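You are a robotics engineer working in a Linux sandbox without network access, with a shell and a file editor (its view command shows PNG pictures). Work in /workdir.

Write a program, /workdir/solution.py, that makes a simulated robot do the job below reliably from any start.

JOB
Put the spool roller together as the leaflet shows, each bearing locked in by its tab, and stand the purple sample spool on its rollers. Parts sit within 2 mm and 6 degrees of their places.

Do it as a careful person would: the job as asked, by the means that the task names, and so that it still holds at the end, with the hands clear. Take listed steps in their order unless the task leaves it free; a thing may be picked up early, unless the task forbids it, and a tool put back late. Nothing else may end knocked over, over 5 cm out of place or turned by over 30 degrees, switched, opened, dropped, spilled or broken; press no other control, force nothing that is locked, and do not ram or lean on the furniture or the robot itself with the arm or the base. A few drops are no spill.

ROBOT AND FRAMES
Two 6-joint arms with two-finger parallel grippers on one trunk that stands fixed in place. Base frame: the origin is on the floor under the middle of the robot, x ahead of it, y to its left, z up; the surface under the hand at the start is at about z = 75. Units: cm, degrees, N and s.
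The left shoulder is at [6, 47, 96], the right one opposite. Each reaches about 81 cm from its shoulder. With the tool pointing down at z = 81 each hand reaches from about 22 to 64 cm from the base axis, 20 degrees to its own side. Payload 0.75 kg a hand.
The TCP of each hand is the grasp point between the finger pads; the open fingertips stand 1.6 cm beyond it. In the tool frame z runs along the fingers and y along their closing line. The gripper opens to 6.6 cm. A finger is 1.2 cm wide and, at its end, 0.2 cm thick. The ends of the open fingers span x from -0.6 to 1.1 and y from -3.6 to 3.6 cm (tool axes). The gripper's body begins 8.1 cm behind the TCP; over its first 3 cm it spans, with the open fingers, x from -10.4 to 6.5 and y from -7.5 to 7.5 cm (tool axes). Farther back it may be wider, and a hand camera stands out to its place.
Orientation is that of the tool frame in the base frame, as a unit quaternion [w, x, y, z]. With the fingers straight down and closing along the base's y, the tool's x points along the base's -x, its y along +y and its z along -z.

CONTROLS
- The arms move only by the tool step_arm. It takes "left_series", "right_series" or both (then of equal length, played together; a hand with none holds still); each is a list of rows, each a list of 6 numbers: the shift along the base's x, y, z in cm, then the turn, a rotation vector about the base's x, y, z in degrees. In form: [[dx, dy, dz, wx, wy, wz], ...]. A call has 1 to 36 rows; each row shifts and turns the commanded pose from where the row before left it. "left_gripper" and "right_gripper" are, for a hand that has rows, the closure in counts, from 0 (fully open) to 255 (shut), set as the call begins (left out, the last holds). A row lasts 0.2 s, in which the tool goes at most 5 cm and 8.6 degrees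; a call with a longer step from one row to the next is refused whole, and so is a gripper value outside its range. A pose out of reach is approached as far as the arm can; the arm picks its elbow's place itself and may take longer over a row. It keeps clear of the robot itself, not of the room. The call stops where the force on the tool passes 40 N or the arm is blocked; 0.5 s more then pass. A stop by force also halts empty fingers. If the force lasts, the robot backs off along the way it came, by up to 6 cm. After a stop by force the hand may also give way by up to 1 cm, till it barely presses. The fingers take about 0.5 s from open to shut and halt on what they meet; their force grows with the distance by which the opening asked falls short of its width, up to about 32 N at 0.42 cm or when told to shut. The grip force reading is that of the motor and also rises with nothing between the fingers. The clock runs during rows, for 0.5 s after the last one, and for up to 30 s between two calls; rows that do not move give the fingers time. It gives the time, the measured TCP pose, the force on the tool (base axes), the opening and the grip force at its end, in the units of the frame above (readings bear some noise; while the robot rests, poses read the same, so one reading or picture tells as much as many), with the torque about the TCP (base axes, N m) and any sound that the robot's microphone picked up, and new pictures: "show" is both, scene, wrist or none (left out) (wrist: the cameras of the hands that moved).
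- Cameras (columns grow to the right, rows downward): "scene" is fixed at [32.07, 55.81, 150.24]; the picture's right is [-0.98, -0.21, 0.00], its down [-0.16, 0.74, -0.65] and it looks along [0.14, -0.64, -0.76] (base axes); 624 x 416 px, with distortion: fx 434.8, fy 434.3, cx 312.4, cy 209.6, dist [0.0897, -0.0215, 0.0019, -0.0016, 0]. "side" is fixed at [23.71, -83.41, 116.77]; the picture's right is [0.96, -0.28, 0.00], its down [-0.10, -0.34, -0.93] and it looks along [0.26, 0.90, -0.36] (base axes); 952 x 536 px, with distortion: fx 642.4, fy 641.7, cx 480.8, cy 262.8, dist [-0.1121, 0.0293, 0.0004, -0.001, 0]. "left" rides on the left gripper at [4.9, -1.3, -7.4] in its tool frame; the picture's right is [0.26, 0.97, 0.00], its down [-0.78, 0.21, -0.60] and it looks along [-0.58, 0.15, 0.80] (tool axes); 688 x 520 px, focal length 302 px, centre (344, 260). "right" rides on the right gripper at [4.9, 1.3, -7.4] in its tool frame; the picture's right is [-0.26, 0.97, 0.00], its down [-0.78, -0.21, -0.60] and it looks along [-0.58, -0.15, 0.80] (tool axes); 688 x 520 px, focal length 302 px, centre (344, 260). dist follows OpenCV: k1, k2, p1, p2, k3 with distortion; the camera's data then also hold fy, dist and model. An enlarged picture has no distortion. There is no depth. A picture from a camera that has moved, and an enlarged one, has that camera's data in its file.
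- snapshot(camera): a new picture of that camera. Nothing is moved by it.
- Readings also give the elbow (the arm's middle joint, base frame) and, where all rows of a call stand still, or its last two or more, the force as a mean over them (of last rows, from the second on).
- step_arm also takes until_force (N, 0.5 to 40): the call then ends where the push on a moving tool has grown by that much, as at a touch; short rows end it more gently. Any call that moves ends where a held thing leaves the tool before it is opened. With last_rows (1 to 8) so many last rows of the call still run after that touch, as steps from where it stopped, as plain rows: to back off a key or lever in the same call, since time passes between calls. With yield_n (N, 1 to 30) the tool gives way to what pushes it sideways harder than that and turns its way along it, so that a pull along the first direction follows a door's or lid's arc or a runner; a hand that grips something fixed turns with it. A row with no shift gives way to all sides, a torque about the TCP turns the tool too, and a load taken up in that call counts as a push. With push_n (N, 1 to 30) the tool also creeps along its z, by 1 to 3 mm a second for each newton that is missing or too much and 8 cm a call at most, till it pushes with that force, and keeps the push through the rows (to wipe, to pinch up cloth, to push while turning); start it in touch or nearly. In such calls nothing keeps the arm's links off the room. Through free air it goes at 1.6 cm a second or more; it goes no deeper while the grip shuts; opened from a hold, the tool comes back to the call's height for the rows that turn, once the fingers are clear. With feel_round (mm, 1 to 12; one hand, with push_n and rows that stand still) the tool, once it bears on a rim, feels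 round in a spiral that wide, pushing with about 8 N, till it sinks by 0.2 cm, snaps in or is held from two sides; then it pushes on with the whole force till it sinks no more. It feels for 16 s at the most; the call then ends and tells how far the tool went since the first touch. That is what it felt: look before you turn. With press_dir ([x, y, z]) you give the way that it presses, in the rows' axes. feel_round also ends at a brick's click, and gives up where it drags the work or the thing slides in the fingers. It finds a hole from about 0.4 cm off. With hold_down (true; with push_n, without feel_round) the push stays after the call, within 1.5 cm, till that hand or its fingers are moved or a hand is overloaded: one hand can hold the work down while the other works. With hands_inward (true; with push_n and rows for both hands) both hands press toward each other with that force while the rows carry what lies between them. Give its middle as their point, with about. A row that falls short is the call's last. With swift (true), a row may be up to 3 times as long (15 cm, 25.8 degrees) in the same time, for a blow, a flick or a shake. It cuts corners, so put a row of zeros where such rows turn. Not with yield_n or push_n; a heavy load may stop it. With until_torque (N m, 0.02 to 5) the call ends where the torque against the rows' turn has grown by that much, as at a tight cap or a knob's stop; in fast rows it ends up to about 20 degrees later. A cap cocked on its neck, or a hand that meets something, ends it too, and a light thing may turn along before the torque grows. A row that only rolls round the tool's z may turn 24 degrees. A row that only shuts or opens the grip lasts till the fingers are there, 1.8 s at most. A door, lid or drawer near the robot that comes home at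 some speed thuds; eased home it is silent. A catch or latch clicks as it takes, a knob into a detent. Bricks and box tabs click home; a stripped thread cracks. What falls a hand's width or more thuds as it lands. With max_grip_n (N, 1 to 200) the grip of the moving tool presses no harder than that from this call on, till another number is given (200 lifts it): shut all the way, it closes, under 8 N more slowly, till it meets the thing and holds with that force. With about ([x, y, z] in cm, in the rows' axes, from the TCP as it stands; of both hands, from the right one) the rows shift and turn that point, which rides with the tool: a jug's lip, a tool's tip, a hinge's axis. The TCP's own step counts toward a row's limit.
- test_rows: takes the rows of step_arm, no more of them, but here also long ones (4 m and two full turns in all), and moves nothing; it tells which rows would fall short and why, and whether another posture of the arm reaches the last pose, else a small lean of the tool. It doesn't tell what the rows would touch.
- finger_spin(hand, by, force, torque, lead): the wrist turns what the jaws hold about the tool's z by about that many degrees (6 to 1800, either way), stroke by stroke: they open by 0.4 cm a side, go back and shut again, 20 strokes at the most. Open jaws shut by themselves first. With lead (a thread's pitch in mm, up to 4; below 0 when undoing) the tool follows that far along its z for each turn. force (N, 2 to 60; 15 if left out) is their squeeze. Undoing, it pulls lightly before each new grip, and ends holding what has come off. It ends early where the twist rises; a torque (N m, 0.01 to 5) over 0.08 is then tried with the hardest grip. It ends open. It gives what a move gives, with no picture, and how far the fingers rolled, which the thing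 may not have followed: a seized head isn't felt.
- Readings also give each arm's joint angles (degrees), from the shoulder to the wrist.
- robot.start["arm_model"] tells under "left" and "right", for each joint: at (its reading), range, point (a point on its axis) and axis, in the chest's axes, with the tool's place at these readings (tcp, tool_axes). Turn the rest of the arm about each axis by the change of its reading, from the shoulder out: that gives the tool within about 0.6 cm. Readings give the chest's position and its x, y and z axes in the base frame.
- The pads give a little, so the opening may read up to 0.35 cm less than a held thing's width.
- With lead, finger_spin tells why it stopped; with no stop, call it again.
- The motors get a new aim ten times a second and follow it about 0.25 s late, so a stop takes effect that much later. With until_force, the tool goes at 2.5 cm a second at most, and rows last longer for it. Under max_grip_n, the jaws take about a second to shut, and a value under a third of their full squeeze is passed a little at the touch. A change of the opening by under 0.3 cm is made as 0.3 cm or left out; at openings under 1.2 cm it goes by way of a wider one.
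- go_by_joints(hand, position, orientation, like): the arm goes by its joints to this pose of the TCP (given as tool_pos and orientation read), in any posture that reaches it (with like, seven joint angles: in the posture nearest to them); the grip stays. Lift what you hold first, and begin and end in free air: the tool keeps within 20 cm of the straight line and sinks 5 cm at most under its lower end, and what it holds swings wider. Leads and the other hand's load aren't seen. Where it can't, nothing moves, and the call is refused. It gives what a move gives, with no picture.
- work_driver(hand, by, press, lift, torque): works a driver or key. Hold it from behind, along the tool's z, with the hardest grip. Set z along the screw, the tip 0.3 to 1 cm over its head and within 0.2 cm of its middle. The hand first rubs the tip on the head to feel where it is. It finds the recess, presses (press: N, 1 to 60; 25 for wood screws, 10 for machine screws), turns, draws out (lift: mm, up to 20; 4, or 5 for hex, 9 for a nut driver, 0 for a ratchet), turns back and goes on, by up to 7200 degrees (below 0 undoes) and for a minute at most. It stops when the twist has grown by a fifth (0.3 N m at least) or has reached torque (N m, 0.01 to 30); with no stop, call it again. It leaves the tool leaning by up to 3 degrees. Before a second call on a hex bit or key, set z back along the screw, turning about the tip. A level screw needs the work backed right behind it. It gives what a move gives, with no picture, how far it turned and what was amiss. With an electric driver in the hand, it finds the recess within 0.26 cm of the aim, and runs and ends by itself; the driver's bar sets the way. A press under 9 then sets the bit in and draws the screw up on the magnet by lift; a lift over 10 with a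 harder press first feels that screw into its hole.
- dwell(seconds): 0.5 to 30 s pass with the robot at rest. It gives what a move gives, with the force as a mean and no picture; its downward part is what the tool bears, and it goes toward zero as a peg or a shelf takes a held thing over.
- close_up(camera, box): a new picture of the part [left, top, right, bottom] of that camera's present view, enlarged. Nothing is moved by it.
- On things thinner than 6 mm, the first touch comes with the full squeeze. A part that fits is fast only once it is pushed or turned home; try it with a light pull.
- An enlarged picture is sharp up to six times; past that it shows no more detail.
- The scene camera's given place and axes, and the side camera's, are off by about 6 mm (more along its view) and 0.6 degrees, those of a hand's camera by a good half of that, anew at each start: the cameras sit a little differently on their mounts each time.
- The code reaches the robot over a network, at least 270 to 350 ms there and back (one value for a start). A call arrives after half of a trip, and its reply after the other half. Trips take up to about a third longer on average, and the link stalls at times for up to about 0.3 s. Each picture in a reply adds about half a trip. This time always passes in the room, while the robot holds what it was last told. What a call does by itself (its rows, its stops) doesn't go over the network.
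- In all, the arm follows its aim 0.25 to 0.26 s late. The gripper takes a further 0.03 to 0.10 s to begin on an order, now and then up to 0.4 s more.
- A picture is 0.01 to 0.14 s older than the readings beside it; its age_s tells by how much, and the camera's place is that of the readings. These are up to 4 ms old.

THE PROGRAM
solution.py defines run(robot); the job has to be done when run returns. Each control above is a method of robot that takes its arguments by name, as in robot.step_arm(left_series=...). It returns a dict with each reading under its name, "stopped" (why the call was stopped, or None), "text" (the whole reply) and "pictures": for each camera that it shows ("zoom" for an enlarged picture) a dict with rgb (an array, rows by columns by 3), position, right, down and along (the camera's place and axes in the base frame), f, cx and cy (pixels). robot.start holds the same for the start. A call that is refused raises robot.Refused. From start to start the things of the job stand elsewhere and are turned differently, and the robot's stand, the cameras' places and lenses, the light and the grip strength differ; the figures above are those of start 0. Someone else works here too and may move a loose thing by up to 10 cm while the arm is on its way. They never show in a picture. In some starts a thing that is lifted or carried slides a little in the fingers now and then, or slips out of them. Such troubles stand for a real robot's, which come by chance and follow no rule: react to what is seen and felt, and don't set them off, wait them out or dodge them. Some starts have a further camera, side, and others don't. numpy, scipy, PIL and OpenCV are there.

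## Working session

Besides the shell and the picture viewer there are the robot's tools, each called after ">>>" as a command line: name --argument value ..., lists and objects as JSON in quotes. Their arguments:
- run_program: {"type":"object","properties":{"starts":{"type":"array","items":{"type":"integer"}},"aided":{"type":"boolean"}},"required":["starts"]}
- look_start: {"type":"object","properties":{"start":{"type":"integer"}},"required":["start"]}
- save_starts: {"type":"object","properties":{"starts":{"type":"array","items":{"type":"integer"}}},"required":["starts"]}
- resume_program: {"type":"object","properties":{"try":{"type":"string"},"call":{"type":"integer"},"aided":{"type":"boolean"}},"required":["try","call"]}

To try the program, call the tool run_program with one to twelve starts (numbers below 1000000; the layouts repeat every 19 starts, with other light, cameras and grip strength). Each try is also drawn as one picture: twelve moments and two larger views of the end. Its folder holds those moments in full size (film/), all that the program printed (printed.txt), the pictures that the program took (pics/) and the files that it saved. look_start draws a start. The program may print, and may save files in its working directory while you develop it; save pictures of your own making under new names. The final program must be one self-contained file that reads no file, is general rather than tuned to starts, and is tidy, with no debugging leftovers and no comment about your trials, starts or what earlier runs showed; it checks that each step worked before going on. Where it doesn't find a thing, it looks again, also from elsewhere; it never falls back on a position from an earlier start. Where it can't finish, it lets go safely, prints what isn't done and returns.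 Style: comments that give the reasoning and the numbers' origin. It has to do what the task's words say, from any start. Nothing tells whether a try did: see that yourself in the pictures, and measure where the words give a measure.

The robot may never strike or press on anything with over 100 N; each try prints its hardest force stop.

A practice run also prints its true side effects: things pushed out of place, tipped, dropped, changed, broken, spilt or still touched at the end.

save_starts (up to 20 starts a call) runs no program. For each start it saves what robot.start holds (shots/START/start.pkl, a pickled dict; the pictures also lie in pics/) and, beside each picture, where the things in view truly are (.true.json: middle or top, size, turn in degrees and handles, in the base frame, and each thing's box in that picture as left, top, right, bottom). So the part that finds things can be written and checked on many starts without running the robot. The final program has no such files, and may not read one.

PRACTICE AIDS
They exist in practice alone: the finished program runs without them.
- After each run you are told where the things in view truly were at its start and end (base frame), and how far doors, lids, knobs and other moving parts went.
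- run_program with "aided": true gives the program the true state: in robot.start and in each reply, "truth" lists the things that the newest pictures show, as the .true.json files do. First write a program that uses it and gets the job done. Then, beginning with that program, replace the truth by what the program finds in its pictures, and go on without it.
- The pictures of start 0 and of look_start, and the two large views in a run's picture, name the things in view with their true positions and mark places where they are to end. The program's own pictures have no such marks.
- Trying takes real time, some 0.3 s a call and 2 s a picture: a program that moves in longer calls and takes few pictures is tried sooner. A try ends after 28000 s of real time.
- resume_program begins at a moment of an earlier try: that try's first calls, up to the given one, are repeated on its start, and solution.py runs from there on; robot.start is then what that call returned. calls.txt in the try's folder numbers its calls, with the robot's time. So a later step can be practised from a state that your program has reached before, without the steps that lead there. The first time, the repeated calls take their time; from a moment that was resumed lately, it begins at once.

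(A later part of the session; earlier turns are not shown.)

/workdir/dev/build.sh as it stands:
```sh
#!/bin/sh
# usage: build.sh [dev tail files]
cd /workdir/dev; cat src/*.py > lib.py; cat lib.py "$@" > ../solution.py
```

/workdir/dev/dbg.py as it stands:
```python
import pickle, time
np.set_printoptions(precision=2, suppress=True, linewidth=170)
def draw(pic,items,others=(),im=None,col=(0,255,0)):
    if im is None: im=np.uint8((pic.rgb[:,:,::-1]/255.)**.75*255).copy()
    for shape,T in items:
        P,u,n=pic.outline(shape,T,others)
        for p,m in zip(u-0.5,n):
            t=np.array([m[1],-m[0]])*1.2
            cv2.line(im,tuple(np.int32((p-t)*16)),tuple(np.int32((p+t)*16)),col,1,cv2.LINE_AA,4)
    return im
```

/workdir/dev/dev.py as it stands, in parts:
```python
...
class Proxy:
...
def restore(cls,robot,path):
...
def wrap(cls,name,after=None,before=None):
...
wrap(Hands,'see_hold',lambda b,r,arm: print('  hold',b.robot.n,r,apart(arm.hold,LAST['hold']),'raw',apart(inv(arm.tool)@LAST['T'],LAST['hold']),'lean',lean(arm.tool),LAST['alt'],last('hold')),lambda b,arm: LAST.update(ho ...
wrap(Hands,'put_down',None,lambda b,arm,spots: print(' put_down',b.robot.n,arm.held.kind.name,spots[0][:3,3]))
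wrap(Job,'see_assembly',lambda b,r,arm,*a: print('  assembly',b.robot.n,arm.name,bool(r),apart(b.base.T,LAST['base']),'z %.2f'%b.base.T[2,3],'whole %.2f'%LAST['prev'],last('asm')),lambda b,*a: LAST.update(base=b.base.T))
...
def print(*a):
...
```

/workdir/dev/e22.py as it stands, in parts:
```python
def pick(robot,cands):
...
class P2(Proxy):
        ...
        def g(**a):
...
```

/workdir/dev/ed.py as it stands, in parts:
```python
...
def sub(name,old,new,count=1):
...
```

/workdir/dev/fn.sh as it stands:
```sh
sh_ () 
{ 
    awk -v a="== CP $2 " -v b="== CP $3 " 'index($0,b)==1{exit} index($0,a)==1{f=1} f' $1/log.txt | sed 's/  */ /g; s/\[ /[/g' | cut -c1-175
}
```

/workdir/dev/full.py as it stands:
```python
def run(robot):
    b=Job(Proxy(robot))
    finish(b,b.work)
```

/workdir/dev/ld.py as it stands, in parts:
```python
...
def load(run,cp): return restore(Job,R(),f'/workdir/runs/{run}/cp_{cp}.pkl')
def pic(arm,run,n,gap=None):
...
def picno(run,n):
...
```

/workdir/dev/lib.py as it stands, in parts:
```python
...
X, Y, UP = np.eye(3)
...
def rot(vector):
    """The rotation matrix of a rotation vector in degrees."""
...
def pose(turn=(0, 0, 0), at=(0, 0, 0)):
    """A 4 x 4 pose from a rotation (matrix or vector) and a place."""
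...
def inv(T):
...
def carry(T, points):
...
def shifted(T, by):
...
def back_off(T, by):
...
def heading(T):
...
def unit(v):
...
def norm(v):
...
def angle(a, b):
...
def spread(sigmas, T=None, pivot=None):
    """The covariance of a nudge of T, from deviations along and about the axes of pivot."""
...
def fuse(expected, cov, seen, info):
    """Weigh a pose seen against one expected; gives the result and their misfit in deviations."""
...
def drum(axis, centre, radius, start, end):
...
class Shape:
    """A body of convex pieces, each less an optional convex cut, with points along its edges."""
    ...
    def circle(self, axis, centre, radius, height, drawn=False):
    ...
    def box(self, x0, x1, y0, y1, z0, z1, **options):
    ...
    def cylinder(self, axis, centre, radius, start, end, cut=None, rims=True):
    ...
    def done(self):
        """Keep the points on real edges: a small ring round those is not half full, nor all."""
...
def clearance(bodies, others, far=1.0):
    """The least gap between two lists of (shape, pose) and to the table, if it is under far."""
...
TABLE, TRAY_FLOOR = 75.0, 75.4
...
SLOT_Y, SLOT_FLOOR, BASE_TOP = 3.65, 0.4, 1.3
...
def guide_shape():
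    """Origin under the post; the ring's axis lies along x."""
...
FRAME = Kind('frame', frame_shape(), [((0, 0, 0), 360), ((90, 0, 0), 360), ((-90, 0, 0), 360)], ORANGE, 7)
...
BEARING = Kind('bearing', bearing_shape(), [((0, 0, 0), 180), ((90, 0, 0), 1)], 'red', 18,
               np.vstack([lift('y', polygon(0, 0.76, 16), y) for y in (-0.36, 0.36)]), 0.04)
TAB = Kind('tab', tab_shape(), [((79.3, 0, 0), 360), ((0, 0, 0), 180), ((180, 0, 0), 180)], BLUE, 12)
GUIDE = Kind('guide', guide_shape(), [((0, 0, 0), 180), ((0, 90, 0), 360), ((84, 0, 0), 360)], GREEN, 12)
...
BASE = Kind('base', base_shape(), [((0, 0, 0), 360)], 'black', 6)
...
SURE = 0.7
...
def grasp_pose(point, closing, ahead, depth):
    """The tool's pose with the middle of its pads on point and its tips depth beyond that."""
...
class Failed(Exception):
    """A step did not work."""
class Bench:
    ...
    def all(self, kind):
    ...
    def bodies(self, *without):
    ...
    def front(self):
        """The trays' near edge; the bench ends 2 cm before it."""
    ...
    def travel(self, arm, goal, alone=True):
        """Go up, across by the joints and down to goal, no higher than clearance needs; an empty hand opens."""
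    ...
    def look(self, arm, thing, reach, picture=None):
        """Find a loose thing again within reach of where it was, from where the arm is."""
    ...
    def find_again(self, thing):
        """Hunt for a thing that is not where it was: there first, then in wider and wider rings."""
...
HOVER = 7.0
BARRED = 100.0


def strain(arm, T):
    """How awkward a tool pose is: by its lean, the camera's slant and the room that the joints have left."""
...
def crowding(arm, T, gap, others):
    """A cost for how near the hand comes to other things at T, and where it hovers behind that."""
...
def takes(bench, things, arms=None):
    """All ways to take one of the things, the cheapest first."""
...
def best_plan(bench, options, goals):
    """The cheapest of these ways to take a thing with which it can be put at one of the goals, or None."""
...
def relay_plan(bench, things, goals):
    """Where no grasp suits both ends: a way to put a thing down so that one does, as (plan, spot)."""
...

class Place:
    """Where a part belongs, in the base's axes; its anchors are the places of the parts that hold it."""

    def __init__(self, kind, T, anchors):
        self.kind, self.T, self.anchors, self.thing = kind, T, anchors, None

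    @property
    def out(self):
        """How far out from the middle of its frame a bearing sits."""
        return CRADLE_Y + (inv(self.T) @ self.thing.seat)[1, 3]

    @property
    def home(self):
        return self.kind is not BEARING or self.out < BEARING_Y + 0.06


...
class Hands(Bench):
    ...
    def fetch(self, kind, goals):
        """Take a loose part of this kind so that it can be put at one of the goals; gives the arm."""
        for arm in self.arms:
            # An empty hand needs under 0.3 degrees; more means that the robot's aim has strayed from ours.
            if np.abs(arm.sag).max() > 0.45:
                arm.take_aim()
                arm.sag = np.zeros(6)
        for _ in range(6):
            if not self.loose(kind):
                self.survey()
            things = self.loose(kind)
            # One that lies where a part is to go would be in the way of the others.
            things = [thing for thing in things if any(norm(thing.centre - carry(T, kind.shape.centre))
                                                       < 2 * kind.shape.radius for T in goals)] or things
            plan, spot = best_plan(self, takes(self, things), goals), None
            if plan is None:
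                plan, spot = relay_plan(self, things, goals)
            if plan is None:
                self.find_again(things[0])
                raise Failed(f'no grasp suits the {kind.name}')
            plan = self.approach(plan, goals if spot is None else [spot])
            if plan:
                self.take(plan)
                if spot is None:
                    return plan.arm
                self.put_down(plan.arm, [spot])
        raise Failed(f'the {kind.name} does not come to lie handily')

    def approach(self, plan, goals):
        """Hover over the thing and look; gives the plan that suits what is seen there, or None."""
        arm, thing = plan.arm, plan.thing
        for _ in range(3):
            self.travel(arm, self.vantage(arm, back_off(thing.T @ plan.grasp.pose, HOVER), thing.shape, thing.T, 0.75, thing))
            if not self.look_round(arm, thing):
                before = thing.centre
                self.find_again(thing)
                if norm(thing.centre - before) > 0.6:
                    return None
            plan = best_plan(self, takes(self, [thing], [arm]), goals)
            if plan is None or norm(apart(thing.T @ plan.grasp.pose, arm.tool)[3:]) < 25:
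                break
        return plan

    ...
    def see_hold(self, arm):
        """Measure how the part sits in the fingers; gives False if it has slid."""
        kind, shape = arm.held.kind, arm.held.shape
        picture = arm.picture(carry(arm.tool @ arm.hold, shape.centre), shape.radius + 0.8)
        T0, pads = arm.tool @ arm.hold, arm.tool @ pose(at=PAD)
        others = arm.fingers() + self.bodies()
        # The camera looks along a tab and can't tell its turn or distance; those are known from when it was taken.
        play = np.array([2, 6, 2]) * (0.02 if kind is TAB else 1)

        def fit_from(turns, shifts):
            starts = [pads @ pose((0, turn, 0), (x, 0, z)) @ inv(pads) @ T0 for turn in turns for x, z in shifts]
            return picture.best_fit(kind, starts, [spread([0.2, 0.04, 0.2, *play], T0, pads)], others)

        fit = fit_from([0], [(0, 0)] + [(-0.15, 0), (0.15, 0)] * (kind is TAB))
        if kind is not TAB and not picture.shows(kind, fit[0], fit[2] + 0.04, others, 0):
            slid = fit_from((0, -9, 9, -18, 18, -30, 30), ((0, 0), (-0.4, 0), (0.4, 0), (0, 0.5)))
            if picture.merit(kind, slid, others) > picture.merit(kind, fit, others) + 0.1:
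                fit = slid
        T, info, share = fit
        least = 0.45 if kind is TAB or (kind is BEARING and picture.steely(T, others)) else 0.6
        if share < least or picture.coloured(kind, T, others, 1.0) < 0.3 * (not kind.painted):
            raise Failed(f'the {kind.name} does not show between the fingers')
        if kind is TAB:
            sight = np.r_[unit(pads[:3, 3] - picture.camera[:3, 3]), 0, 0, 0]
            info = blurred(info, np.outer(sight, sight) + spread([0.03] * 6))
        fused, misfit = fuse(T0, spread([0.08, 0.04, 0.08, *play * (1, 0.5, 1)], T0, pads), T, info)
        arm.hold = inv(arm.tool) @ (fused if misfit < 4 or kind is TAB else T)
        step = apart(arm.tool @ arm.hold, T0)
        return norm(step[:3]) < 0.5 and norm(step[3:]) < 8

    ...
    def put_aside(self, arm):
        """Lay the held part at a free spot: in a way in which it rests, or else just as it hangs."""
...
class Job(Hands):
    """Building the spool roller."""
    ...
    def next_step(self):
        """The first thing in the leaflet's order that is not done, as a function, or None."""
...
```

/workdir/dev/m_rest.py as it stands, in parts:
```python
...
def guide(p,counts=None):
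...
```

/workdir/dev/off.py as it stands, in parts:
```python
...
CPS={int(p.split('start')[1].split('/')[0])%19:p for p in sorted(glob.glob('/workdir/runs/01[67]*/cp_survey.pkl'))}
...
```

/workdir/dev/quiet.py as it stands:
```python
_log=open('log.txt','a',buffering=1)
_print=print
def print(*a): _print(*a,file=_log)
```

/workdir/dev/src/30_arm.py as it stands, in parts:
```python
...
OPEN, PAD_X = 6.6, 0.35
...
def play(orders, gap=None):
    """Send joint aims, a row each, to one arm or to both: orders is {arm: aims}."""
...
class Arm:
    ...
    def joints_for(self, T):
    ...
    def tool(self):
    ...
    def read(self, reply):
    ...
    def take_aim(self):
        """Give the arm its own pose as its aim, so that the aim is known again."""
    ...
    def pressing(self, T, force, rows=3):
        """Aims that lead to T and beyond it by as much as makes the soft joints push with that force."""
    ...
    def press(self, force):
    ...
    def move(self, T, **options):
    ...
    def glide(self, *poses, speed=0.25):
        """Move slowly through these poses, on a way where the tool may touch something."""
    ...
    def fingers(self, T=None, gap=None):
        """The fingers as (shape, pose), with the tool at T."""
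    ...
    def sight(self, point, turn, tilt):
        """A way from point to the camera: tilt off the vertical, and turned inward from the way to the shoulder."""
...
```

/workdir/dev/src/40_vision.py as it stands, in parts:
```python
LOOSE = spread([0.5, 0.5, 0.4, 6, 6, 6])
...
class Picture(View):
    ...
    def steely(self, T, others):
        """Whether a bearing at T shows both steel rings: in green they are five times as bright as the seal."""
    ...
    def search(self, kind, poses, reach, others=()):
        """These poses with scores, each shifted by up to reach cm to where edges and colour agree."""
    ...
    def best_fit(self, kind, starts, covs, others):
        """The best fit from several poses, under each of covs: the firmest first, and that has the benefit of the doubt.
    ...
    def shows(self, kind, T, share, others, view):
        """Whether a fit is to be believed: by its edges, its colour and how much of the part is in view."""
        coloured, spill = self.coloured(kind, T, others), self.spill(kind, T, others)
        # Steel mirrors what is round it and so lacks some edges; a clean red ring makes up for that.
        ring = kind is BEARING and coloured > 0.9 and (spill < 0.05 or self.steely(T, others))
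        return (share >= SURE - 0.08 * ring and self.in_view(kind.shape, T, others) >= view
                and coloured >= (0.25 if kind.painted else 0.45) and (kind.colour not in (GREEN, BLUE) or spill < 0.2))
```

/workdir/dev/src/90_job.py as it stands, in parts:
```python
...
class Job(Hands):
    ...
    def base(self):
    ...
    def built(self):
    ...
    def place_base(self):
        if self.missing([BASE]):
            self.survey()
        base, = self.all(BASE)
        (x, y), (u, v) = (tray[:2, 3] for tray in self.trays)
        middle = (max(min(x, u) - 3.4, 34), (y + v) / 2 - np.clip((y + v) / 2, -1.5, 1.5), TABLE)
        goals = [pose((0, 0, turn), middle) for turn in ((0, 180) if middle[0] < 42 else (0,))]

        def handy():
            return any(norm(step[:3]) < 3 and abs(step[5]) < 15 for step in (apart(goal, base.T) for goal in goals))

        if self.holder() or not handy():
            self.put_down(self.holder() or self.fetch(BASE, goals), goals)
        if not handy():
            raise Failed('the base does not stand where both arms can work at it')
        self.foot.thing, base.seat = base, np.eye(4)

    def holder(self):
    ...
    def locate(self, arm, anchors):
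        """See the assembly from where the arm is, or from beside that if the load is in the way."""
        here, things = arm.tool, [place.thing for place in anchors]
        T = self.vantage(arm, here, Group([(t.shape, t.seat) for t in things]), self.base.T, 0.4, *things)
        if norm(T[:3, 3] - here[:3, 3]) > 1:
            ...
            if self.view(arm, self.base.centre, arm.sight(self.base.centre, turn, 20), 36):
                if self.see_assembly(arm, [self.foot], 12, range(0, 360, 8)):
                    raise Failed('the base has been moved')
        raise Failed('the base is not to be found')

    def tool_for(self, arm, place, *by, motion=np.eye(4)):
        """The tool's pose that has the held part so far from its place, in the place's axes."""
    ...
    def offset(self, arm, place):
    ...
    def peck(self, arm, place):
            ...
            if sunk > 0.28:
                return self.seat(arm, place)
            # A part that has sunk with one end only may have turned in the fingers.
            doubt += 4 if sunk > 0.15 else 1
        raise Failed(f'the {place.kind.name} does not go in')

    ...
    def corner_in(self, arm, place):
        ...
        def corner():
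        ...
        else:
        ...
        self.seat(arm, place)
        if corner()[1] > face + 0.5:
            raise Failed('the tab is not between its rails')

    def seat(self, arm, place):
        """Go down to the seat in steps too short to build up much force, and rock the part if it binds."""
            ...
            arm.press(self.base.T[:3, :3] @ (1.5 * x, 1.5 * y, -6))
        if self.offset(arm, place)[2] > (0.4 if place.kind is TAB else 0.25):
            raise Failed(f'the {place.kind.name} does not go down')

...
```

```bash
cd /workdir/runs; . ../dev/fn.sh; sh_ 034_start112 430 647 | cut -c1-140 | awk '/push /{n++; if(n%3) next} 1'; sh_ 034_start113 642 689 | cut -c1-130 | head -24
```

```text
== CP 430 build_in bearing t 960 cpu 130 pics 143
 look bearing True [37.12 -34.1 76.51] [0.07 0.02 0.01 -0.01 -0.06 -0.87] sp 0.00 sh 0.67 vw 0.91 col 1.00 p094_look_bearing
 take 434 right bearing cost 3.8 w 0.70 gap 1.60 lean 24 [37.12 -34.1 76.51]
 last look 1.00 p095_lastlook
 shut 0.65
 took gap 0.65 miss [0.04 -0. -0.02 -0. -0.1 0. ]
 put_down 443 bearing [36.98 7.76 76.5 ]
 hold 445 True [0. -0.03 0.02 1.42 0.05 -0.66] raw [-0.02 -0.04 0.06 1.42 -0.02 -0.65] lean 24 (np.float64(0.76), np.float64(0.76)) sp 0.00 
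 look bearing False [36.75 7.55 75.94] [0. 0. 0. 0. 0. 0.] sp 0.00 sh 0.71 vw 0.11 col 0.00 p097_look_bearing
 FIND AGAIN bearing [36.75 7.55 75.94]
 recognise left bearing no [34.22 -3.05 77.46] sp 0.65 sh 0.76 vw 0.94 col 0.90 p098_rec_bearing_n
 recognise left bearing no [34.2 -3.13 77.39] sp 0.64 sh 0.72 vw 0.87 col 0.92 p099_rec_bearing_n
 recognise left bearing no [34.23 -3.13 77.37] sp 0.64 sh 0.76 vw 0.93 col 0.92 p100_rec_bearing_n
 recognise left bearing no [34.18 -3.09 77.35] sp 0.67 sh 0.74 vw 0.93 col 0.90 p101_rec_bearing_n
 recognise left bearing no [34.22 -3.03 77.4 ] sp 0.63 sh 0.77 vw 0.89 col 0.90 p102_rec_bearing_n
 recognise left bearing no [34.14 -3.01 77.38] sp 0.64 sh 0.71 vw 0.93 col 0.90 p103_rec_bearing_n
 recognise left bearing no [32.7 -2.57 77.45] sp 0.51 sh 0.71 vw 0.76 col 0.76 p104_rec_bearing_n
 recognise left bearing no [31.86 -2.45 77.43] sp 0.36 sh 0.62 vw 0.94 col 0.39 p105_rec_bearing_n
 recognise left bearing no [30.89 -4.26 77.41] sp 0.00 sh 0.72 vw 0.22 col 0.80 p106_rec_bearing_n
 scan left [36.75 7.55 76. ] t 1040 cpu 152 ['bearing']
 scan left [36.75 7.55 76. ] t 1061 cpu 153 ['bearing']
 scan left [43.12 13.92 76. ] t 1068 cpu 154 ['bearing']
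 scan left [31.09 13.92 76. ] t 1072 cpu 154 ['bearing']
 recognise left bearing no [33.47 -9.73 77.39] sp 0.56 sh 0.75 vw 0.75 col 0.79 p107_rec_bearing_n
 recognise left bearing no [34.21 -3.45 77.38] sp 0.74 sh 0.74 vw 0.91 col 0.96 p108_rec_bearing_n
 recognise left bearing no [34.41 -4.89 77.39] sp 0.92 sh 0.77 vw 0.22 col 1.00 p109_rec_bearing_n
 recognise left bearing no [33.15 -8.77 78.33] sp 0.31 sh 0.68 vw 0.96 col 0.75 p110_rec_bearing_n
 recognise left bearing no [35.25 -9.6 77.42] sp 0.51 sh 0.73 vw 0.89 col 0.90 p111_rec_bearing_n
 recognise left bearing no [34.23 -3.35 77.44] sp 0.69 sh 0.74 vw 0.89 col 0.91 p112_rec_bearing_n
 recognise left bearing no [33.03 -9.22 77.82] sp 0.32 sh 0.66 vw 0.98 col 0.76 p113_rec_bearing_n
 recognise left bearing no [34.14 -3.25 77.38] sp 0.68 sh 0.75 vw 0.91 col 0.90 p114_rec_bearing_n
 recognise left bearing no [32.95 -9.08 77.43] sp 0.29 sh 0.60 vw 0.82 col 0.71 p115_rec_bearing_n
 recognise left bearing no [35.24 -9.62 77.39] sp 0.50 sh 0.72 vw 0.87 col 0.88 p116_rec_bearing_n
 recognise left bearing no [32.97 -2.96 77.36] sp 0.58 sh 0.66 vw 0.96 col 0.70 p117_rec_bearing_n
 recognise left bearing no [32.94 -9.14 77.43] sp 0.27 sh 0.69 vw 0.85 col 0.56 p118_rec_bearing_n
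 recognise left bearing no [34.05 -3.77 76.65] sp 0.64 sh 0.74 vw 0.55 col 1.00 p119_rec_bearing_n
 recognise left bearing no [35.24 -9.57 77.42] sp 0.46 sh 0.74 vw 0.89 col 0.82 p120_rec_bearing_n
 recognise left bearing no [35.24 -9.58 77.4 ] sp 0.47 sh 0.70 vw 0.87 col 0.83 p121_rec_bearing_n
 scan left [31.09 1.19 76. ] t 1076 cpu 174 ['bearing']
 recognise left bearing no [33.53 -4.91 76.65] sp 0.78 sh 0.83 vw 0.15 col 0.99 p122_rec_bearing_n
 recognise left bearing no [38.6 -4.67 77.27] sp 0.61 sh 0.70 vw 0.37 col 0.84 p123_rec_bearing_n
 recognise left bearing no [39.25 -12.12 77.42] sp 0.27 sh 0.82 vw 0.01 col 0.00 p124_rec_bearing_n
 recognise left bearing no [33.27 -4.77 76.65] sp 0.64 sh 0.71 vw 0.17 col 1.00 p125_rec_bearing_n
 recognise left bearing no [38.93 -12.1 77.4 ] sp 0.33 sh 0.64 vw 0.40 col 0.78 p126_rec_bearing_n
 recognise left bearing no [34.2 -3.41 77.39] sp 0.55 sh 0.73 vw 0.78 col 0.87 p127_rec_bearing_n
 recognise left bearing no [38.56 -11.89 77.4 ] sp 0.45 sh 0.67 vw 0.65 col 0.88 p128_rec_bearing_n
 recognise left bearing no [39.6 -4.26 77.4 ] sp 0.50 sh 0.69 vw 0.50 col 0.77 p129_rec_bearing_n
 recognise left bearing no [38.67 -10.49 77.4 ] sp 0.50 sh 0.68 vw 0.93 col 0.86 p130_rec_bearing_n
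 recognise left bearing no [39.1 -4.87 77.45] sp 0.43 sh 0.72 vw 0.27 col 0.86 p131_rec_bearing_n
 recognise left bearing no [33.39 -4.63 76.66] sp 0.76 sh 0.81 vw 0.25 col 1.00 p132_rec_bearing_n
 recognise left bearing no [34.27 -3.43 77.42] sp 0.53 sh 0.71 vw 0.81 col 0.90 p133_rec_bearing_n
 recognise left bearing no [38.6 -11.72 77.45] sp 0.61 sh 0.70 vw 0.73 col 0.85 p134_rec_bearing_n
 recognise left bearing no [39.88 -3.84 77.01] sp 0.24 sh 0.70 vw 0.74 col 0.68 p135_rec_bearing_n
 recognise left bearing no [38.62 -5.33 77.31] sp 0.17 sh 0.82 vw 0.09 col 0.00 p136_rec_bearing_n
 recognise left bearing YES [36.99 7.67 76.39] sp 0.00 sh 0.79 vw 0.96 col 1.00 p137_rec_bearing_y
 scan left [43.12 1.19 76. ] t 1108 cpu 189 []
 look bearing True [37.13 7.66 76.49] [0.09 -0.04 -0. -0. -0.01 0.07] sp 0.00 sh 0.85 vw 0.98 col 1.00 p138_look_bearing
 take 511 left bearing cost 5.0 w 2.20 gap 3.10 lean 25 [37.13 7.66 76.49]
 last look 1.00 p139_lastlook
 shut 2.05
 took gap 2.05 miss [0. 0.04 -0. -0.21 0. 0. ]
 hold 522 True [-0.03 0.02 0.02 -0.27 0.59 -0.51] raw [-0.07 0.03 0.08 -0.29 0.6 -0.51] lean 25 sp 0.40 sh 0.82 vw 0.88 col 1.00 p140_hold
 assembly 523 left True [0.04 -0.09 -0. 0.01 -0. 0.18] z 75.00 whole 0.86 sp 0.01 sh 0.91 vw 0.70 col 1.00 p141_asm
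 cradle 523
 glide 526 [-0.02 0.11 0.41 -0.05 0.05 0.17] F [-3.7 4.4 1.5]
 lean 527 [0.14 -0.07 0.17 -0.15 -0.06 0.11] F [-0.8 2.2 1.2]
 lean 528 [0.04 0.14 -0.1 0.27 -0.14 0.15] F [2. -1.4 1.1]
 glide 529 [-0.04 0.14 0.11 0.17 0.44 0.07] F [-0.8 -0.3 -2.7]
 lean 533 [-0.02 0.02 0.09 0.04 -0.21 0.17] F [-0.3 -0.7 1.3]
 assembly 538 left True [0.01 0.01 0. -0.19 -0.06 0.17] z 75.00 whole 0.83 sp 0.09 sh 0.92 vw 0.81 col 1.00 p142_asm
 sits 539 left bearing True [-0.01 0.05 -0.04 -0.24 -0. 0.1 ] out 1.52 sp 0.73 sh 0.86 vw 0.91 col 1.00 p143_sits
== CP 539 push_home bearing t 1194 cpu 194 pics 201
 assembly 542 left True [-0.01 -0.04 0.01 0.2 0.23 -0.28] z 75.00 whole 0.84 sp 0.20 sh 0.93 vw 0.55 col 0.98 p144_asm
 sits 543 left bearing True [-0.01 0.08 -0.02 -0.24 -0. 0.5 ] out 1.54 sp 0.73 sh 0.88 vw 0.89 col 1.00 p145_sits
 assembly 544 right True [-0.08 0.18 0.02 -0.06 0.38 0.6 ] z 75.02 whole 0.88 sp 0.04 sh 0.95 vw 0.53 col 0.88 p146_asm
 sits 545 right bearing True [0.02 0.06 0.02 0.05 -0. -0.4 ] out 1.49 sp 0.73 sh 0.82 vw 0.94 col 1.00 p147_sits
 push 0.3 0.3 -> 1.31 [-0.07 1.24 -0.18] [0. 1.38 -0.32] [-2.9 2.8 1.4] [-2.5 -2.7 1.9]
 push 0.14 0.3 -> 0.69 [0.12 0.6 -0.34] [0.01 0.78 -0.33] [-2.7 4.1 1.9] [-0.9 -1.9 0.2]
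 push 0.14 1 -> 0.54 [0.18 0.56 -0.28] [-0.01 0.52 -0.17] [2.5 2.6 -1. ] [2. -1.7 -1.9]
 push 0.14 0.3 -> 0.55 [0.01 0.61 -0.37] [-0.24 0.48 -0.41] [-3.8 5.5 1.8] [1.5 -2.4 -3. ]
 push 0.14 0.3 -> 0.37 [0.28 0.57 -0.31] [0.06 0.18 -0.69] [2.7 0. -0.3] [-1.2 -2.3 1.8]
 push -0.3 0 -> 0.53 [-0.48 0.85 -0.39] [0.4 0.22 -0.38] [2.7 -4.2 -2.4] [2.2 1.5 -1.7]
 push 0.14 0.3 -> 0.30 [-0.17 0.45 0.01] [-0.15 0.14 0.13] [-6.6 11.2 6.5] [2.2 -3.1 -2.4]
 push 0.14 0.3 -> 0.33 [0.48 0.41 -0.37] [-0.23 0.24 -0.3 ] [-4.6 6.5 2.2] [-3.1 -3.6 1.2]
 push 0.14 0.3 -> 0.14 [0.21 0.21 -0.25] [-0.1 0.06 -0.34] [-3.7 5. 1.2] [-2.9 -3.4 0.4]
 assembly 592 left True [0.19 -0.1 -0.02 -0.05 -0.56 -0.45] z 75.00 whole 0.79 sp 0.00 sh 0.94 vw 0.87 col 0.98 p148_asm
 sits 593 left bearing True [0.02 -1.14 -0.01 -0.22 0.01 -0.06] out 0.32 sp 0.79 sh 0.93 vw 0.72 col 1.00 p149_sits
 assembly 596 right True [-0.11 0.1 0.01 0.16 0.37 0.05] z 75.01 whole 0.78 sp 0.02 sh 0.91 vw 0.86 col 0.93 p150_asm
 sits 597 right bearing True [-0.01 -1.29 -0.02 -0.29 -0. -0.26] out 0.17 sp 0.81 sh 0.89 vw 0.58 col 0.98 p151_sits
 assembly 600 left True [0.11 -0.07 -0.01 -0.05 -0.53 0.09] z 75.00 whole 0.84 sp 0.09 sh 0.96 vw 0.70 col 1.00 p152_asm
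 sits 601 left bearing True [0.01 -1.29 -0.02 -0.54 -0. -0.34] out 0.17 sp 0.71 sh 0.92 vw 0.63 col 1.00 p153_sits
 assembly 604 right True [-0.01 0.07 0.01 0.12 -0.16 -0.72] z 75.01 whole 0.81 sp 0.04 sh 0.93 vw 0.71 col 0.90 p154_asm
 sits 605 right bearing True [0.02 -1.29 -0.01 -0.36 0. 0.18] out 0.17 sp 0.82 sh 0.93 vw 0.61 col 0.98 p155_sits
== CP 605 push_home bearing t 1344 cpu 204 pics 213
 assembly 608 left True [-0.02 -0.09 -0.01 -0. 0.57 0.38] z 75.00 whole 0.83 sp 0.16 sh 0.92 vw 0.83 col 0.96 p156_asm
 sits 609 left bearing True [0.01 -1.15 -0.03 -0.12 0.06 -0.19] out 0.32 sp 0.83 sh 0.92 vw 0.67 col 1.00 p157_sits
 assembly 610 right True [-0.06 0.09 0.01 -0.28 0.11 0.24] z 75.01 whole 0.85 sp 0.06 sh 0.92 vw 0.86 col 0.92 p158_asm
 sits 611 right bearing True [-0.01 -1.3 -0.03 -0.07 -0. -0. ] out 0.17 sp 0.79 sh 0.94 vw 0.58 col 0.99 p159_sits
 push 0.14 0.3 -> 0.73 [0.07 0.89 -0.22] [-0.12 0.57 -0.29] [-1.7 2.5 2.6] [-0.8 -1.2 -2.3]
 push 0.14 0.3 -> 0.42 [-0.04 0.62 -0.21] [0.11 0.22 -0.37] [-2.6 3.7 0.4] [-2.8 -2. 1. ]
 push 0.14 0.3 -> 0.16 [0.05 0.32 -0.31] [-0.08 0. -0.21] [-0.5 1.4 0.9] [-0.6 -2.8 -1.6]
 push 0.14 1 -> 0.10 [-0.05 0.31 -0.31] [0.14 -0.1 -0.32] [3.2 -1.6 -4.5] [-2. -4.3 -0.6]
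 assembly 640 left True [0.07 0.04 -0. 0.24 -0.1 -0.78] z 75.01 whole 0.80 sp 0.18 sh 0.91 vw 0.84 col 0.99 p160_asm
 sits 641 left bearing True [0.01 -1.3 -0.02 -0.25 -0. -0.02] out 0.17 sp 0.83 sh 0.91 vw 0.56 col 1.00 p161_sits
 assembly 642 right True [-0.06 0.09 0.01 -0.24 0.1 0.29] z 75.01 whole 0.84 sp 0.10 sh 0.89 vw 0.86 col 0.94 p162_asm
 sits 643 right bearing True [-0.01 -1.3 -0.01 -0.07 -0. -0.05] out 0.16 sp 0.77 sh 0.90 vw 0.58 col 1.00 p163_sits
 assembly 644 left True [0.06 -0.1 -0.01 0.21 -0.11 -0.28] z 75.01 whole 0.85 sp 0.25 sh 0.90 vw 0.85 col 0.98 p164_asm
 sits 645 left bearing True [0. -1.29 -0.04 0.07 -0. -0.31] out 0.18 sp 0.81 sh 0.92 vw 0.54 col 1.00 p165_sits
 assembly 646 right True [-0.07 0.09 0. -0.22 0.11 0.28] z 75.01 whole 0.86 sp 0.06 sh 0.90 vw 0.86 col 0.90 p166_asm
 sits 647 right bearing True [0. -1.29 -0.02 -0.03 -0. 0.19] out 0.17 sp 0.88 sh 0.90 vw 0.55 col 1.00 p167_sits
== CP 642 build_in guide t 1398 cpu 143 pics 183
 take_aim 642 right q [33.84 23. 113.15 77.16 40.43 64.73] slack [-0.36 -0.23 -0.29 -0.2 0.54 -0. ] sag [0.03 -0.46 0.38 -0.26 -0.
 look guide False [30.79 34.9 77.7 ] [0. 0. 0. 0. 0. 0.] sp 0.00 sh 0.70 vw 0.84 col 0.97 p131_look_guide
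 FIND AGAIN guide [30.79 34.9 77.7 ]
 recognise left guide YES [30.81 34.91 77.72] sp 0.00 sh 0.96 vw 0.91 col 0.98 p132_rec_guide_y
 scan left [30.79 34.9 76. ] t 1415 cpu 145 []
 look guide False [30.81 34.9 77.7 ] [0. 0. 0. 0. 0. 0.] sp 0.00 sh 0.68 vw 0.92 col 1.00 p133_look_guide
 FIND AGAIN guide [30.81 34.9 77.7 ]
 recognise left guide YES [30.8 34.91 77.73] sp 0.00 sh 0.95 vw 0.91 col 0.97 p134_rec_guide_y
 scan left [30.81 34.9 76. ] t 1431 cpu 146 []
 look guide False [30.81 34.9 77.7 ] [0. 0. 0. 0. 0. 0.] sp 0.00 sh 0.68 vw 0.84 col 0.98 p135_look_guide
 FIND AGAIN guide [30.81 34.9 77.7 ]
 recognise left guide YES [30.81 34.86 77.71] sp 0.00 sh 0.98 vw 0.87 col 0.98 p136_rec_guide_y
 scan left [30.81 34.9 76. ] t 1446 cpu 148 []
 take 661 left guide cost 1.8 w 1.00 gap 1.90 lean 0 [30.81 34.85 77.7 ]
 last look 0.97 p137_lastlook
 shut 0.97
 took gap 0.97 miss [0. -0.05 0.26 0.14 0. 0. ]
 hold 675 True [-0.17 0.05 -0.09 -0.98 -0.55 -0.26] raw [-0.14 0.05 -0.14 -0.99 -0.54 -0.26] lean 1 sp 0.00 sh 0.89 vw 0.77 col 0.
 assembly 677 left True [-0.07 -0.06 -0.02 0.05 0.45 0.34] z 74.98 whole 0.93 sp 0.49 sh 0.84 vw 0.29 col 1.00 p139_asm
 peck 678
 glide 680 [0.03 0.09 1.11 0.19 -0.02 -0.04] F [0.5 0.1 2.1]
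 glide 681 [0.03 0.1 0.31 0.28 0.07 -0.05] F [0. -0.3 1.1]
 seat 681
```

```bash
cd /workdir/dev; cat > t22.py <<'E'
import glob,re,numpy as np,collections
np.set_printoptions(precision=2,suppress=True,linewidth=190)
R=collections.defaultdict(list)
vec=lambda s:np.array(s.split(),float)
for d in sorted(glob.glob('../runs/02[258]*')+glob.glob('../runs/034*')):
    for blk in open(d+'/log.txt').read().split('== CP')[1:]:
        w=blk.split()
        if w[1]!='build_in' or w[2] not in('frame','guide','spool','roller') or 'Trying' in blk: continue
        H=re.findall(r'hold \d+ \w+ \[(.*?)\] raw \[(.*?)\] lean (\d+)',blk); G=re.findall(r'(?:glide|press) \d+ \[(.*?)\]',blk)
        if not H or not G or int(H[-1][2])>22: continue
        f,r,z=vec(H[-1][0]),vec(H[-1][1]),vec(G[-1])[2]
        R[w[2]].append((z,z-(r[2]-f[2]),r[2],f[2]))
for k,v in R.items():
    v=np.array(v); print(k,len(v),'fused err mean/sd/max',v[:,0].mean().round(2),v[:,0].std().round(2),np.abs(v[:,0]).max(),'raw',v[:,1].mean().round(2),v[:,1].std().round(2),np.abs(v[:,1]).max().round(2))
    print(v[np.argsort(-np.abs(v[:,2]))[:7]].T)
E
python3 t22.py
```

```text
frame 90 fused err mean/sd/max 0.02 0.05 0.2 raw 0.03 0.05 0.17
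[[ 0.09  0.17  0.2   0.04 -0.04  0.05 -0.  ]
 [ 0.09 -0.03 -0.01  0.13 -0.01  0.08  0.01]
 [ 0.43  0.38  0.29 -0.12 -0.08 -0.08 -0.07]
 [ 0.43  0.18  0.08 -0.03 -0.05 -0.05 -0.06]]
roller 69 fused err mean/sd/max 0.0 0.07 0.21 raw -0.01 0.08 0.22
[[ 0.09 -0.   -0.04  0.05  0.12 -0.03  0.14]
 [-0.02 -0.08 -0.11 -0.04  0.18 -0.09  0.09]
 [ 0.28  0.2   0.12  0.1  -0.1   0.1   0.09]
 [ 0.17  0.12  0.05  0.01 -0.04  0.04  0.04]]
guide 35 fused err mean/sd/max 0.0 0.07 0.23 raw 0.02 0.07 0.21
[[-0.04 -0.06  0.13 -0.05  0.17 -0.03 -0.03]
 [ 0.05 -0.01  0.09  0.    0.13  0.01  0.01]
 [-0.16 -0.14  0.13 -0.1   0.09 -0.08 -0.08]
 [-0.07 -0.09  0.09 -0.05  0.05 -0.04 -0.04]]
spool 28 fused err mean/sd/max 0.03 0.05 0.17 raw -0.02 0.04 0.1
[[ 0.17  0.13  0.13  0.05  0.01  0.    0.04]
 [-0.09 -0.05 -0.05 -0.01 -0.03 -0.06 -0.  ]
 [ 0.33  0.24  0.23  0.08  0.08  0.08  0.07]
 [ 0.07  0.06  0.05  0.02  0.04  0.02  0.03]]
```

```bash
cd /workdir/dev; cat ed.py; cat > e.py <<'E'
from ed import sub
sub('85','''            if plan is None:
                self.find_again(things[0])
''','''            if plan is None and kind is BASE:
                self.drag(things[0], goals[0])
                continue
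            if plan is None:
                self.find_again(things[0])
''')
sub('85','''    def approach(self, plan, goals):''','''    def drag(self, base, goal):
        """Draw a base that no grasp reaches toward the goal, with the shut fingertips hooked into a slot."""
        arm, T, way = hook_plan(self, base, goal)
        self.travel(arm, back_off(T, HOVER))
        before = base.centre
        if self.look(arm, base, 1.2) and norm(base.centre - before) < 1:
            T = shifted(T, (base.centre - before) * (1, 1, 0))
            arm.move(shifted(T, 1.5 * UP), gap=0, rest=3)
            arm.glide(T)
            # The base slides at 3 N; as much again from above keeps the tips from riding out of the slot.
            play({arm: arm.pressing(shifted(T, DRAG * way), 3 * (way - UP), 15)})
            arm.press(np.zeros(3))
            arm.move(shifted(arm.tool, 4 * UP), speed=1)
            base.T = shifted(base.T, DRAG * way)
        self.find_again(base)

    def approach(self, plan, goals):''')
sub('85','''[spread([0.2, 0.04, 0.2, *play], T0, pads)], others)''','''[spread([give, 0.04, give, *play], T0, pads) for give in (0.06, 0.2)], others)''')
sub('85','''        fused, misfit = fuse(T0, spread([0.08, 0.04, 0.08, *play * (1, 0.5, 1)], T0, pads), T, info)
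''','''        sinking = spread([0, 0, 0 if kind is TAB else 0.2, 0, 0, 0])
        fused, misfit = fuse(T0, spread([0.08, 0.04, 0.08, *play * (1, 0.5, 1)], T0, pads) + sinking, T, info)
''')
sub('80','''class Place:''','''def hook_plan(bench, base, goal):
    """How to drag the base a step toward the goal, as (arm, tool pose with the tips in a slot, way)."""
    others, found = bench.bodies(base), []
    straight = unit((goal[:3, 3] - base.T[:3, 3]) * (1, 1, 0))
    ways = [rot(turn * UP) @ straight for turn in (0, 20, -20, 40, -40, 60, -60, 80, -80)]
    way = max(ways, key=lambda way: min(clearance([(base.shape, shifted(base.T, step * way + 0.8 * UP))], others, 0.5)
                                        for step in (DRAG / 2, DRAG)))
    for arm, x, y in itertools.product(bench.arms, (-4.4, -2.2, 0, 2.2, 4.4), (-SLOT_Y, SLOT_Y)):
        point = carry(base.T, (x, y, BASE_TOP - 0.2))
        # Hooked beside or behind its middle, the base would swing round.
        swinging = 2 * angle((point - base.T[:3, 3]) * (1, 1, 0), way) / 45
        for turn, lean, m in itertools.product((-25, 0, 25), (20, 35, 48, 56), (1, -1)):
            ahead = -arm.sight(point, turn, lean)
            T = grasp_pose(point, m * unit(np.cross(UP, ahead)), ahead, 0)
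            found.append((swinging + strain(arm, T) + strain(arm, shifted(T, DRAG * way)), arm, T))
    for cost, arm, T in sorted(found, key=lambda f: f[0]):
        if cost < BARRED and all(crowding(arm, shifted(T, step * way), 0, others) < 4 for step in (0, DRAG)):
            return arm, T, way
    raise Failed('the base is out of reach')


class Place:''')
sub('80','''BARRED = 100.0
''','''BARRED = 100.0
DRAG = 5.0
''')
sub('90','''        self.seat(arm, place)
        if corner()[1] > face + 0.5:
            raise Failed('the tab is not between its rails')
''','''        if corner()[1] > face + 0.5:
            raise Failed('the tab is not between its rails')
        self.seat(arm, place)
''')
sub('90','''        if self.offset(arm, place)[2] > (0.4 if place.kind is TAB else 0.25):
''','''        # Less than this may be a slide in the fingers. Drawn out again, a part that is home could
        # wedge and take the whole assembly along; so it is let go, and the picture decides.
        if self.offset(arm, place)[2] > 0.8:
''')
sub('90','''        if self.holder() or not handy():
            self.put_down''','''        if self.holder() and self.holder().held is not base and not handy():
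            self.put_aside(self.holder())
        if any(arm.held is base for arm in self.arms) or not handy():
            self.put_down''')
sub('90','''range(0, 360, 8)):
                    raise''','''range(0, 360, 8)):
                    if len(self.built()) == 1:
                        # While nothing stands on it, it can be put back.
                        self.base.seat, self.foot.thing = None, None
                    raise''')
E
PYTHONPATH=. python3 e.py; grep -n "corner()\[1\] > face" -B8 -A3 src/90_job.py; ./build.sh dbg.py quiet.py dev.py full.py; python3 lint.py
cat > t21.py <<'E'
from ld import *
for run,cp in (('034_start120',113),('034_start121',112)):
    b=load(run,cp); base,=b.all(BASE); print(run,base.T[:3,3],heading(base.T))
    for fr,tr in zip(sorted(b.all(FRAME),key=lambda t:-t.T[1,3]),b.trays): fr.T=tr
    (x, y), (u, v) = (tray[:2, 3] for tray in b.trays)
    goal=pose(at=(max(min(x, u) - 3.4, 34), (y + v) / 2 - np.clip((y + v) / 2, -1.5, 1.5), TABLE))
    for i in range(4):
        t=time.time()
        p=best_plan(b,takes(b,[base]),[goal]) or relay_plan(b,[base],[goal])[0]
        print('  at',base.T[:2,3],'plan',p and (p.cost,p.arm.name),'%.1fs'%(time.time()-t))
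        if p: break
        arm,T,way=hook_plan(b,base,goal); print('  hook',arm.name,carry(inv(base.T)@T,(PAD_X,0,1.6)),'lean %.0f'%angle(T[:3,2],-UP),way,arm.joints_for(T),'%.1fs'%(time.time()-t))
        base.T=shifted(base.T,DRAG*way)
E
python3 t21.py
```

```text
import sys
def sub(name,old,new,count=1):
    import glob
    p,=glob.glob(f'/workdir/dev/src/{name}*.py') if name[0].isdigit() else [f'/workdir/dev/{name}']
    s=open(p).read()
    assert s.count(old)>=1,(name,old[:70])
    assert count==0 or s.count(old)==count,(name,s.count(old),old[:70])
    open(p,'w').write(s.replace(old,new))
251-                break
252-        else:
253-            raise Failed('the tab does not go in')
254-        self.lean_on(arm, place, tool(side, 0, face + 0.05, 1.1, 0, swing / 2), -UP)
255-        if corner()[2] > -0.75:
256-            # It stands on the bearing, 5 mm under the rim: lift it, and go down along the rails' lips instead.
257-            for dip, down in ((0.3, 0), (1.1, 1)):
258-                self.lean_on(arm, place, tool(side, 0, face + 0.3, dip, 0), (0, 0.6, -down))
259:        if corner()[1] > face + 0.5:
260-            raise Failed('the tab is not between its rails')
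261-        self.seat(arm, place)
262-
undefined set()
attrs set()
unused ['run'] []
034_start120 [61.67 -6.13 74.99] -89.85274511286372
  at [61.67 -6.13] plan None 0.0s
  hook right [-0.   -3.65  1.1 ] lean 35 [-0.99  0.15  0.  ] [  44.72   56.67   60.72  -31.53   33.18 -126.47] 0.2s
  at [56.73 -5.38] plan (np.float64(12.89104277366443), 'right') 0.4s
034_start121 [59.1  -5.25 74.99] 159.7219751436909
  at [59.1  -5.25] plan None 0.0s
  hook right [4.4  3.65 1.1 ] lean 20 [-0.98  0.21  0.  ] [ 35.79  54.14  60.16  14.8   46.97 145.75] 0.2s
  at [54.22 -4.18] plan (np.float64(18.525789076202475), 'left') 0.3s
```

```bash
cd /workdir/dev; cat > e.py <<'E'
from ed import sub
sub('85','''        before = base.centre
        if self.look(arm, base, 1.2) and norm(base.centre - before) < 1:
            T = shifted(T, (base.centre - before) * (1, 1, 0))
            arm.move(shifted(T, 1.5 * UP), gap=0, rest=3)
            arm.glide(T)
            # The base slides at 3 N; as much again from above keeps the tips from riding out of the slot.
            play({arm: arm.pressing(shifted(T, DRAG * way), 3 * (way - UP), 15)})
            arm.press(np.zeros(3))
            arm.move(shifted(arm.tool, 4 * UP), speed=1)
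            base.T = shifted(base.T, DRAG * way)
''','''        arm.move(shifted(T, 1.5 * UP), gap=0, rest=3)
        arm.glide(T)
        # The base slides at 3 N; as much again from above keeps the tips from riding out of the slot.
        play({arm: arm.pressing(shifted(T, DRAG * way), 3 * (way - UP), 15)})
        arm.press(np.zeros(3))
        arm.move(shifted(arm.tool, 4 * UP), speed=1)
        base.T = shifted(base.T, DRAG * way)
''')
E
PYTHONPATH=. python3 e.py; ./build.sh dbg.py quiet.py dev.py full.py
cat > t23.py <<'E'
from off import *
import multiprocessing as mp
def one(l):
    b=load(CPS[l]); base,=b.all(BASE); T0=base.T; out=[]
    (x, y), (u, v) = (tray[:2, 3] for tray in b.trays)
    middle=(max(min(x, u) - 3.4, 34), (y + v) / 2 - np.clip((y + v) / 2, -1.5, 1.5), TABLE)
    goals = [pose((0, 0, turn), middle) for turn in ((0, 180) if middle[0] < 42 else (0,))]
    for r,a in [(10,a) for a in range(0,360,30)]+[(5,a) for a in range(0,360,60)]:
        base.T=shifted(T0,r*rot(a*UP)[:,0])
        if clearance([(base.shape,shifted(base.T,.5*UP))],b.bodies(base),.3)<0.1 or base.T[0,3]<b.front()+2: continue
        p0=base.T[:2,3].copy()
        for i in range(4):
            p=best_plan(b,takes(b,[base]),goals); rel=''
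            if not p: p=relay_plan(b,[base],goals)[0]; rel='r'
            if p: out.append('%d%s'%(i,rel)); break
            try: arm,T,way=hook_plan(b,base,goals[0])
            except Failed: out.append('X%d%s'%(i,p0)); break
            base.T=shifted(base.T,DRAG*way)
        else: out.append('XX%s'%p0)
    return l,T0[:2,3],round(heading(T0)),middle[0].__round__(1),' '.join(out)
with mp.Pool(2) as P:
    for r in P.imap(one,sorted(CPS)): print(*r,flush=True)
E
timeout 560 python3 t23.py
```

```text
0 [53.3 -4.4] 11 43.7 0 0 0
1 [54.6  7. ] 169 41.3 0 0 0
2 [62.8 -7.5] 16 46.1 0 0 0
3 [35.9 -4.4] 1 34 0 0 0
4 [45.1 -7.1] 171 42.5 0r 0 0 0 0 0
6 [52.5 -3.9] -92 42.9 0 1r 0 0 0r
7 [49.7 -4.7] 162 47.9 2r 1r 0r
8 [43.  -0.6] -3 34 0 0 0
11 [55.8  5.8] -73 42.1 0 0
12 [ 36.3 -10.7] -10 34 0 0 0
13 [50.8 -0.1] -5 43.7 0 0 0
14 [ 47.7 -10.7] 3 42.8 0 0 0 0 0 0 0
15 [43.1 -9.6] 1 34 0 0 0
16 [56.6 -4.4] 4 44.7 0 1 0
```

```bash
cd /workdir/dev; cat e22.py; grep -n "def pick" -A8 e2*.py | head -20; cat > t24.py <<'E'
from ld import *
import re
def shape2(r,w,body=True):
    s = Shape(0.15)
    s.box(-0.5, 0.5, -0.6, 0.6, 0, 2.9)
    hole=drum('x', (0, 3.6), 0.45, -1, 1)
    s.cylinder('x', (0, 3.6), r, -w, w, cut=hole)
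    if body:
        s.cylinder('x', (0, 3.6), 1.0, -0.4, 0.4, cut=hole, rims=False)
    for x in (-w, w):
        s.circle('x', (0, 3.6), 0.45, x)
    return s.done()
cases=[]
for d in sorted(glob.glob('../runs/028*')+glob.glob('../runs/034*')):
    run=d.split('/')[-1]; L=open(d+'/log.txt').read()
    m=re.search(r'== CP (\d+) build_in guide.*?\n(?:  take_aim.*\n)*  look guide.*\n(?:.*\n)*? take (\d+) (\w+) guide',L)
    if not m: continue
    cp=int(m[1]); b=load(run,cp); arm=getattr(b,m[3]); g,=b.all(GUIDE)
    calls=[l.split() for l in open(d+'/calls.txt') if l.split()[0].isdigit()]
    ns=[int(c[0]) for c in calls if int(c[0])>cp and c[-1]=='close_up']
    for n in ns[1:3]:
        p=pic(arm,run,picno(run,n),OPEN); cases.append((run,n,p,g.T,p.fingers+b.bodies(g)))
print(len(cases))
for name,s in (('old',guide_shape()),('.97 .47',shape2(.97,.47)),('.97 .47 nb',shape2(.97,.47,False)),('1 .46',shape2(1,.46,False)),('.985 .48',shape2(.985,.48,False))):
    k=copy.copy(GUIDE); k.shape=s; out=[];dz=[]
    for run,n,p,T,others in cases:
        f=p.best_fit(k,[T],[LOOSE],others); out.append(f[2]); dz.append(f[0][2,3]-75.4)
    out=np.array(out); print(name,'mean %.3f'%out.mean(),np.sort(out)[:8],'dz %.2f sd %.2f'%(np.median(dz),np.std(dz)))
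E
python3 t24.py
```

```text
def pick(robot,cands):
    t=robot.start['t']; best=None
    for run,n in cands:
        for l in open(f'/workdir/runs/{run}/calls.txt'):
            w=l.split()
            if w and w[0]==str(n):
                d=abs(float(w[1])-t)
                if best is None or d<best[0]: best=(d,run,n)
    print('picked',best,t); return f'/workdir/runs/{best[1]}/cp_{best[2]}.pkl'
class P2(Proxy):
    def __getattr__(s,k):
        f=Proxy.__getattr__(s,k)
        def g(**a):
            t=s.t
            try: r=f(**a)
            except s.Refused as e: print('REFUSED',k,e); raise
            if k=='step_arm':
                n=len(a.get('left_series') or a['right_series'])
                extra=[l for l in r['text'].split('\n') if not l.startswith(('left_','right_','chest','t:'))]
                print('   call',s.n,'rows',n,'dt %.1f'%(r['t']-t),extra)
            return r
        return g
def _no(self,n): raise KeyboardInterrupt('stop')
Job.recover=_no
def run(robot):
    b=restore(Job,P2(robot),pick(robot,[('028_start104',427),('028_start102',699),('028_start102',316),('028_start104',796)]))
    try: b.next_step()()
    except (Failed,Stopped) as e: print('FAILED',e,[(a.q,a.tool[:3,3]) for a in b.arms])
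e21.py:1:def pick(robot,cands):
e21.py-2-    t=robot.start['t']; best=None
e21.py-3-    for run,n in cands:
e21.py-4-        for l in open(f'/workdir/runs/{run}/calls.txt'):
e21.py-5-            w=l.split()
e21.py-6-            if w and w[0]==str(n):
e21.py-7-                d=abs(float(w[1])-t)
e21.py-8-                if best is None or d<best[0]: best=(d,run,n)
e21.py-9-    print('picked',best,t); return f'/workdir/runs/{best[1]}/cp_{best[2]}.pkl'
--
e22.py:1:def pick(robot,cands):
e22.py-2-    t=robot.start['t']; best=None
e22.py-3-    for run,n in cands:
e22.py-4-        for l in open(f'/workdir/runs/{run}/calls.txt'):
e22.py-5-            w=l.split()
e22.py-6-            if w and w[0]==str(n):
e22.py-7-                d=abs(float(w[1])-t)
e22.py-8-                if best is None or d<best[0]: best=(d,run,n)
e22.py-9-    print('picked',best,t); return f'/workdir/runs/{best[1]}/cp_{best[2]}.pkl'
42
old mean 0.860 [0.6  0.64 0.66 0.67 0.67 0.69 0.71 0.73] dz -0.11 sd 0.18
.97 .47 mean 0.769 [0.57 0.61 0.62 0.62 0.63 0.65 0.66 0.67] dz 0.06 sd 0.41
.97 .47 nb mean 0.788 [0.59 0.61 0.62 0.64 0.64 0.65 0.67 0.68] dz 0.36 sd 0.28
1 .46 mean 0.733 [0.57 0.58 0.59 0.6  0.62 0.62 0.65 0.67] dz -0.04 sd 0.38
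.985 .48 mean 0.724 [0.42 0.57 0.58 0.59 0.61 0.61 0.62 0.62] dz 0.23 sd 0.25
```

```bash
cd /workdir/dev; cat > e.py <<'E'
from ed import sub
sub('40','''        # Steel mirrors what is round it and so lacks some edges; a clean red ring makes up for that.
        ring = kind is BEARING and coloured > 0.9 and (spill < 0.05 or self.steely(T, others))
        return (share >= SURE - 0.08 * ring and''','''        # Steel and the guide's glossy ring mirror what is round them and so lack some edges;
        # a colour that ends just at the outline makes up for that.
        clean = kind in (BEARING, GUIDE) and coloured > 0.9 and (spill < 0.05 or (kind is BEARING and self.steely(T, others)))
        return (share >= SURE - 0.08 * clean and''')
sub('dev.py','''wrap(Hands,'put_down',''','''wrap(Hands,'drag',lambda b,r,base,goal: print('  dragged',base.centre,heading(base.T)),lambda b,base,goal: print(' drag',b.robot.n,base.centre,heading(base.T)))
wrap(Hands,'put_down',''')
E
PYTHONPATH=. python3 e.py
sed -n 1,9p e22.py > e24.py; cat >> e24.py <<'E'
def _no(self,n): raise KeyboardInterrupt('stop')
Job.recover=_no
for _n in ('glide','press','move'): wrap(Arm,_n,(lambda n: lambda a,*x,**k: print('     ',n,a.robot.n,carry(a.tool,(PAD_X,0,1.6)),a.force))(_n))
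def run(robot):
    b=restore(Job,Proxy(robot),pick(robot,[('034_start120',113),('034_start121',112)]))
    try: b.next_step()()
    except (Failed,Stopped) as e: print('FAILED',e,[(a.q,a.tool[:3,3]) for a in b.arms])
E
./build.sh dbg.py quiet.py dev.py e24.py; timeout 500 python3 thold.py guide,frame,spool,roller,bearing "[(0,0),(0,-0.45)]"
```

```text
turn 0 dz 0 n 168 bad 1 median abs [0.05 0.02 0.04 0.2  0.41 0.21]
     022_start77 832 spool L 42 cam 15 gap 4.99 [ 0.28  0.04  0.27 -0.27  4.08  0.02]
turn 0 dz -0.45 n 168 bad 10 median abs [0.06 0.02 0.12 0.34 0.46 0.22]
     021_start57 215 roller L 12 cam 15 gap 1.66 [ 0.08  0.09 -0.25  1.7  -2.93 -0.52]
     021_start68 247 roller L 27 cam 45 gap 1.65 [-0.15 -0.05  0.34 -0.83  0.36  0.12]
     022_start76 247 roller L 17 cam 19 gap 1.66 [ 0.05 -0.05 -0.34 -1.08 -2.09  0.19]
     022_start77 832 spool L 42 cam 15 gap 4.99 [ 0.33  0.05  0.19 -0.3   7.5  -0.01]
```

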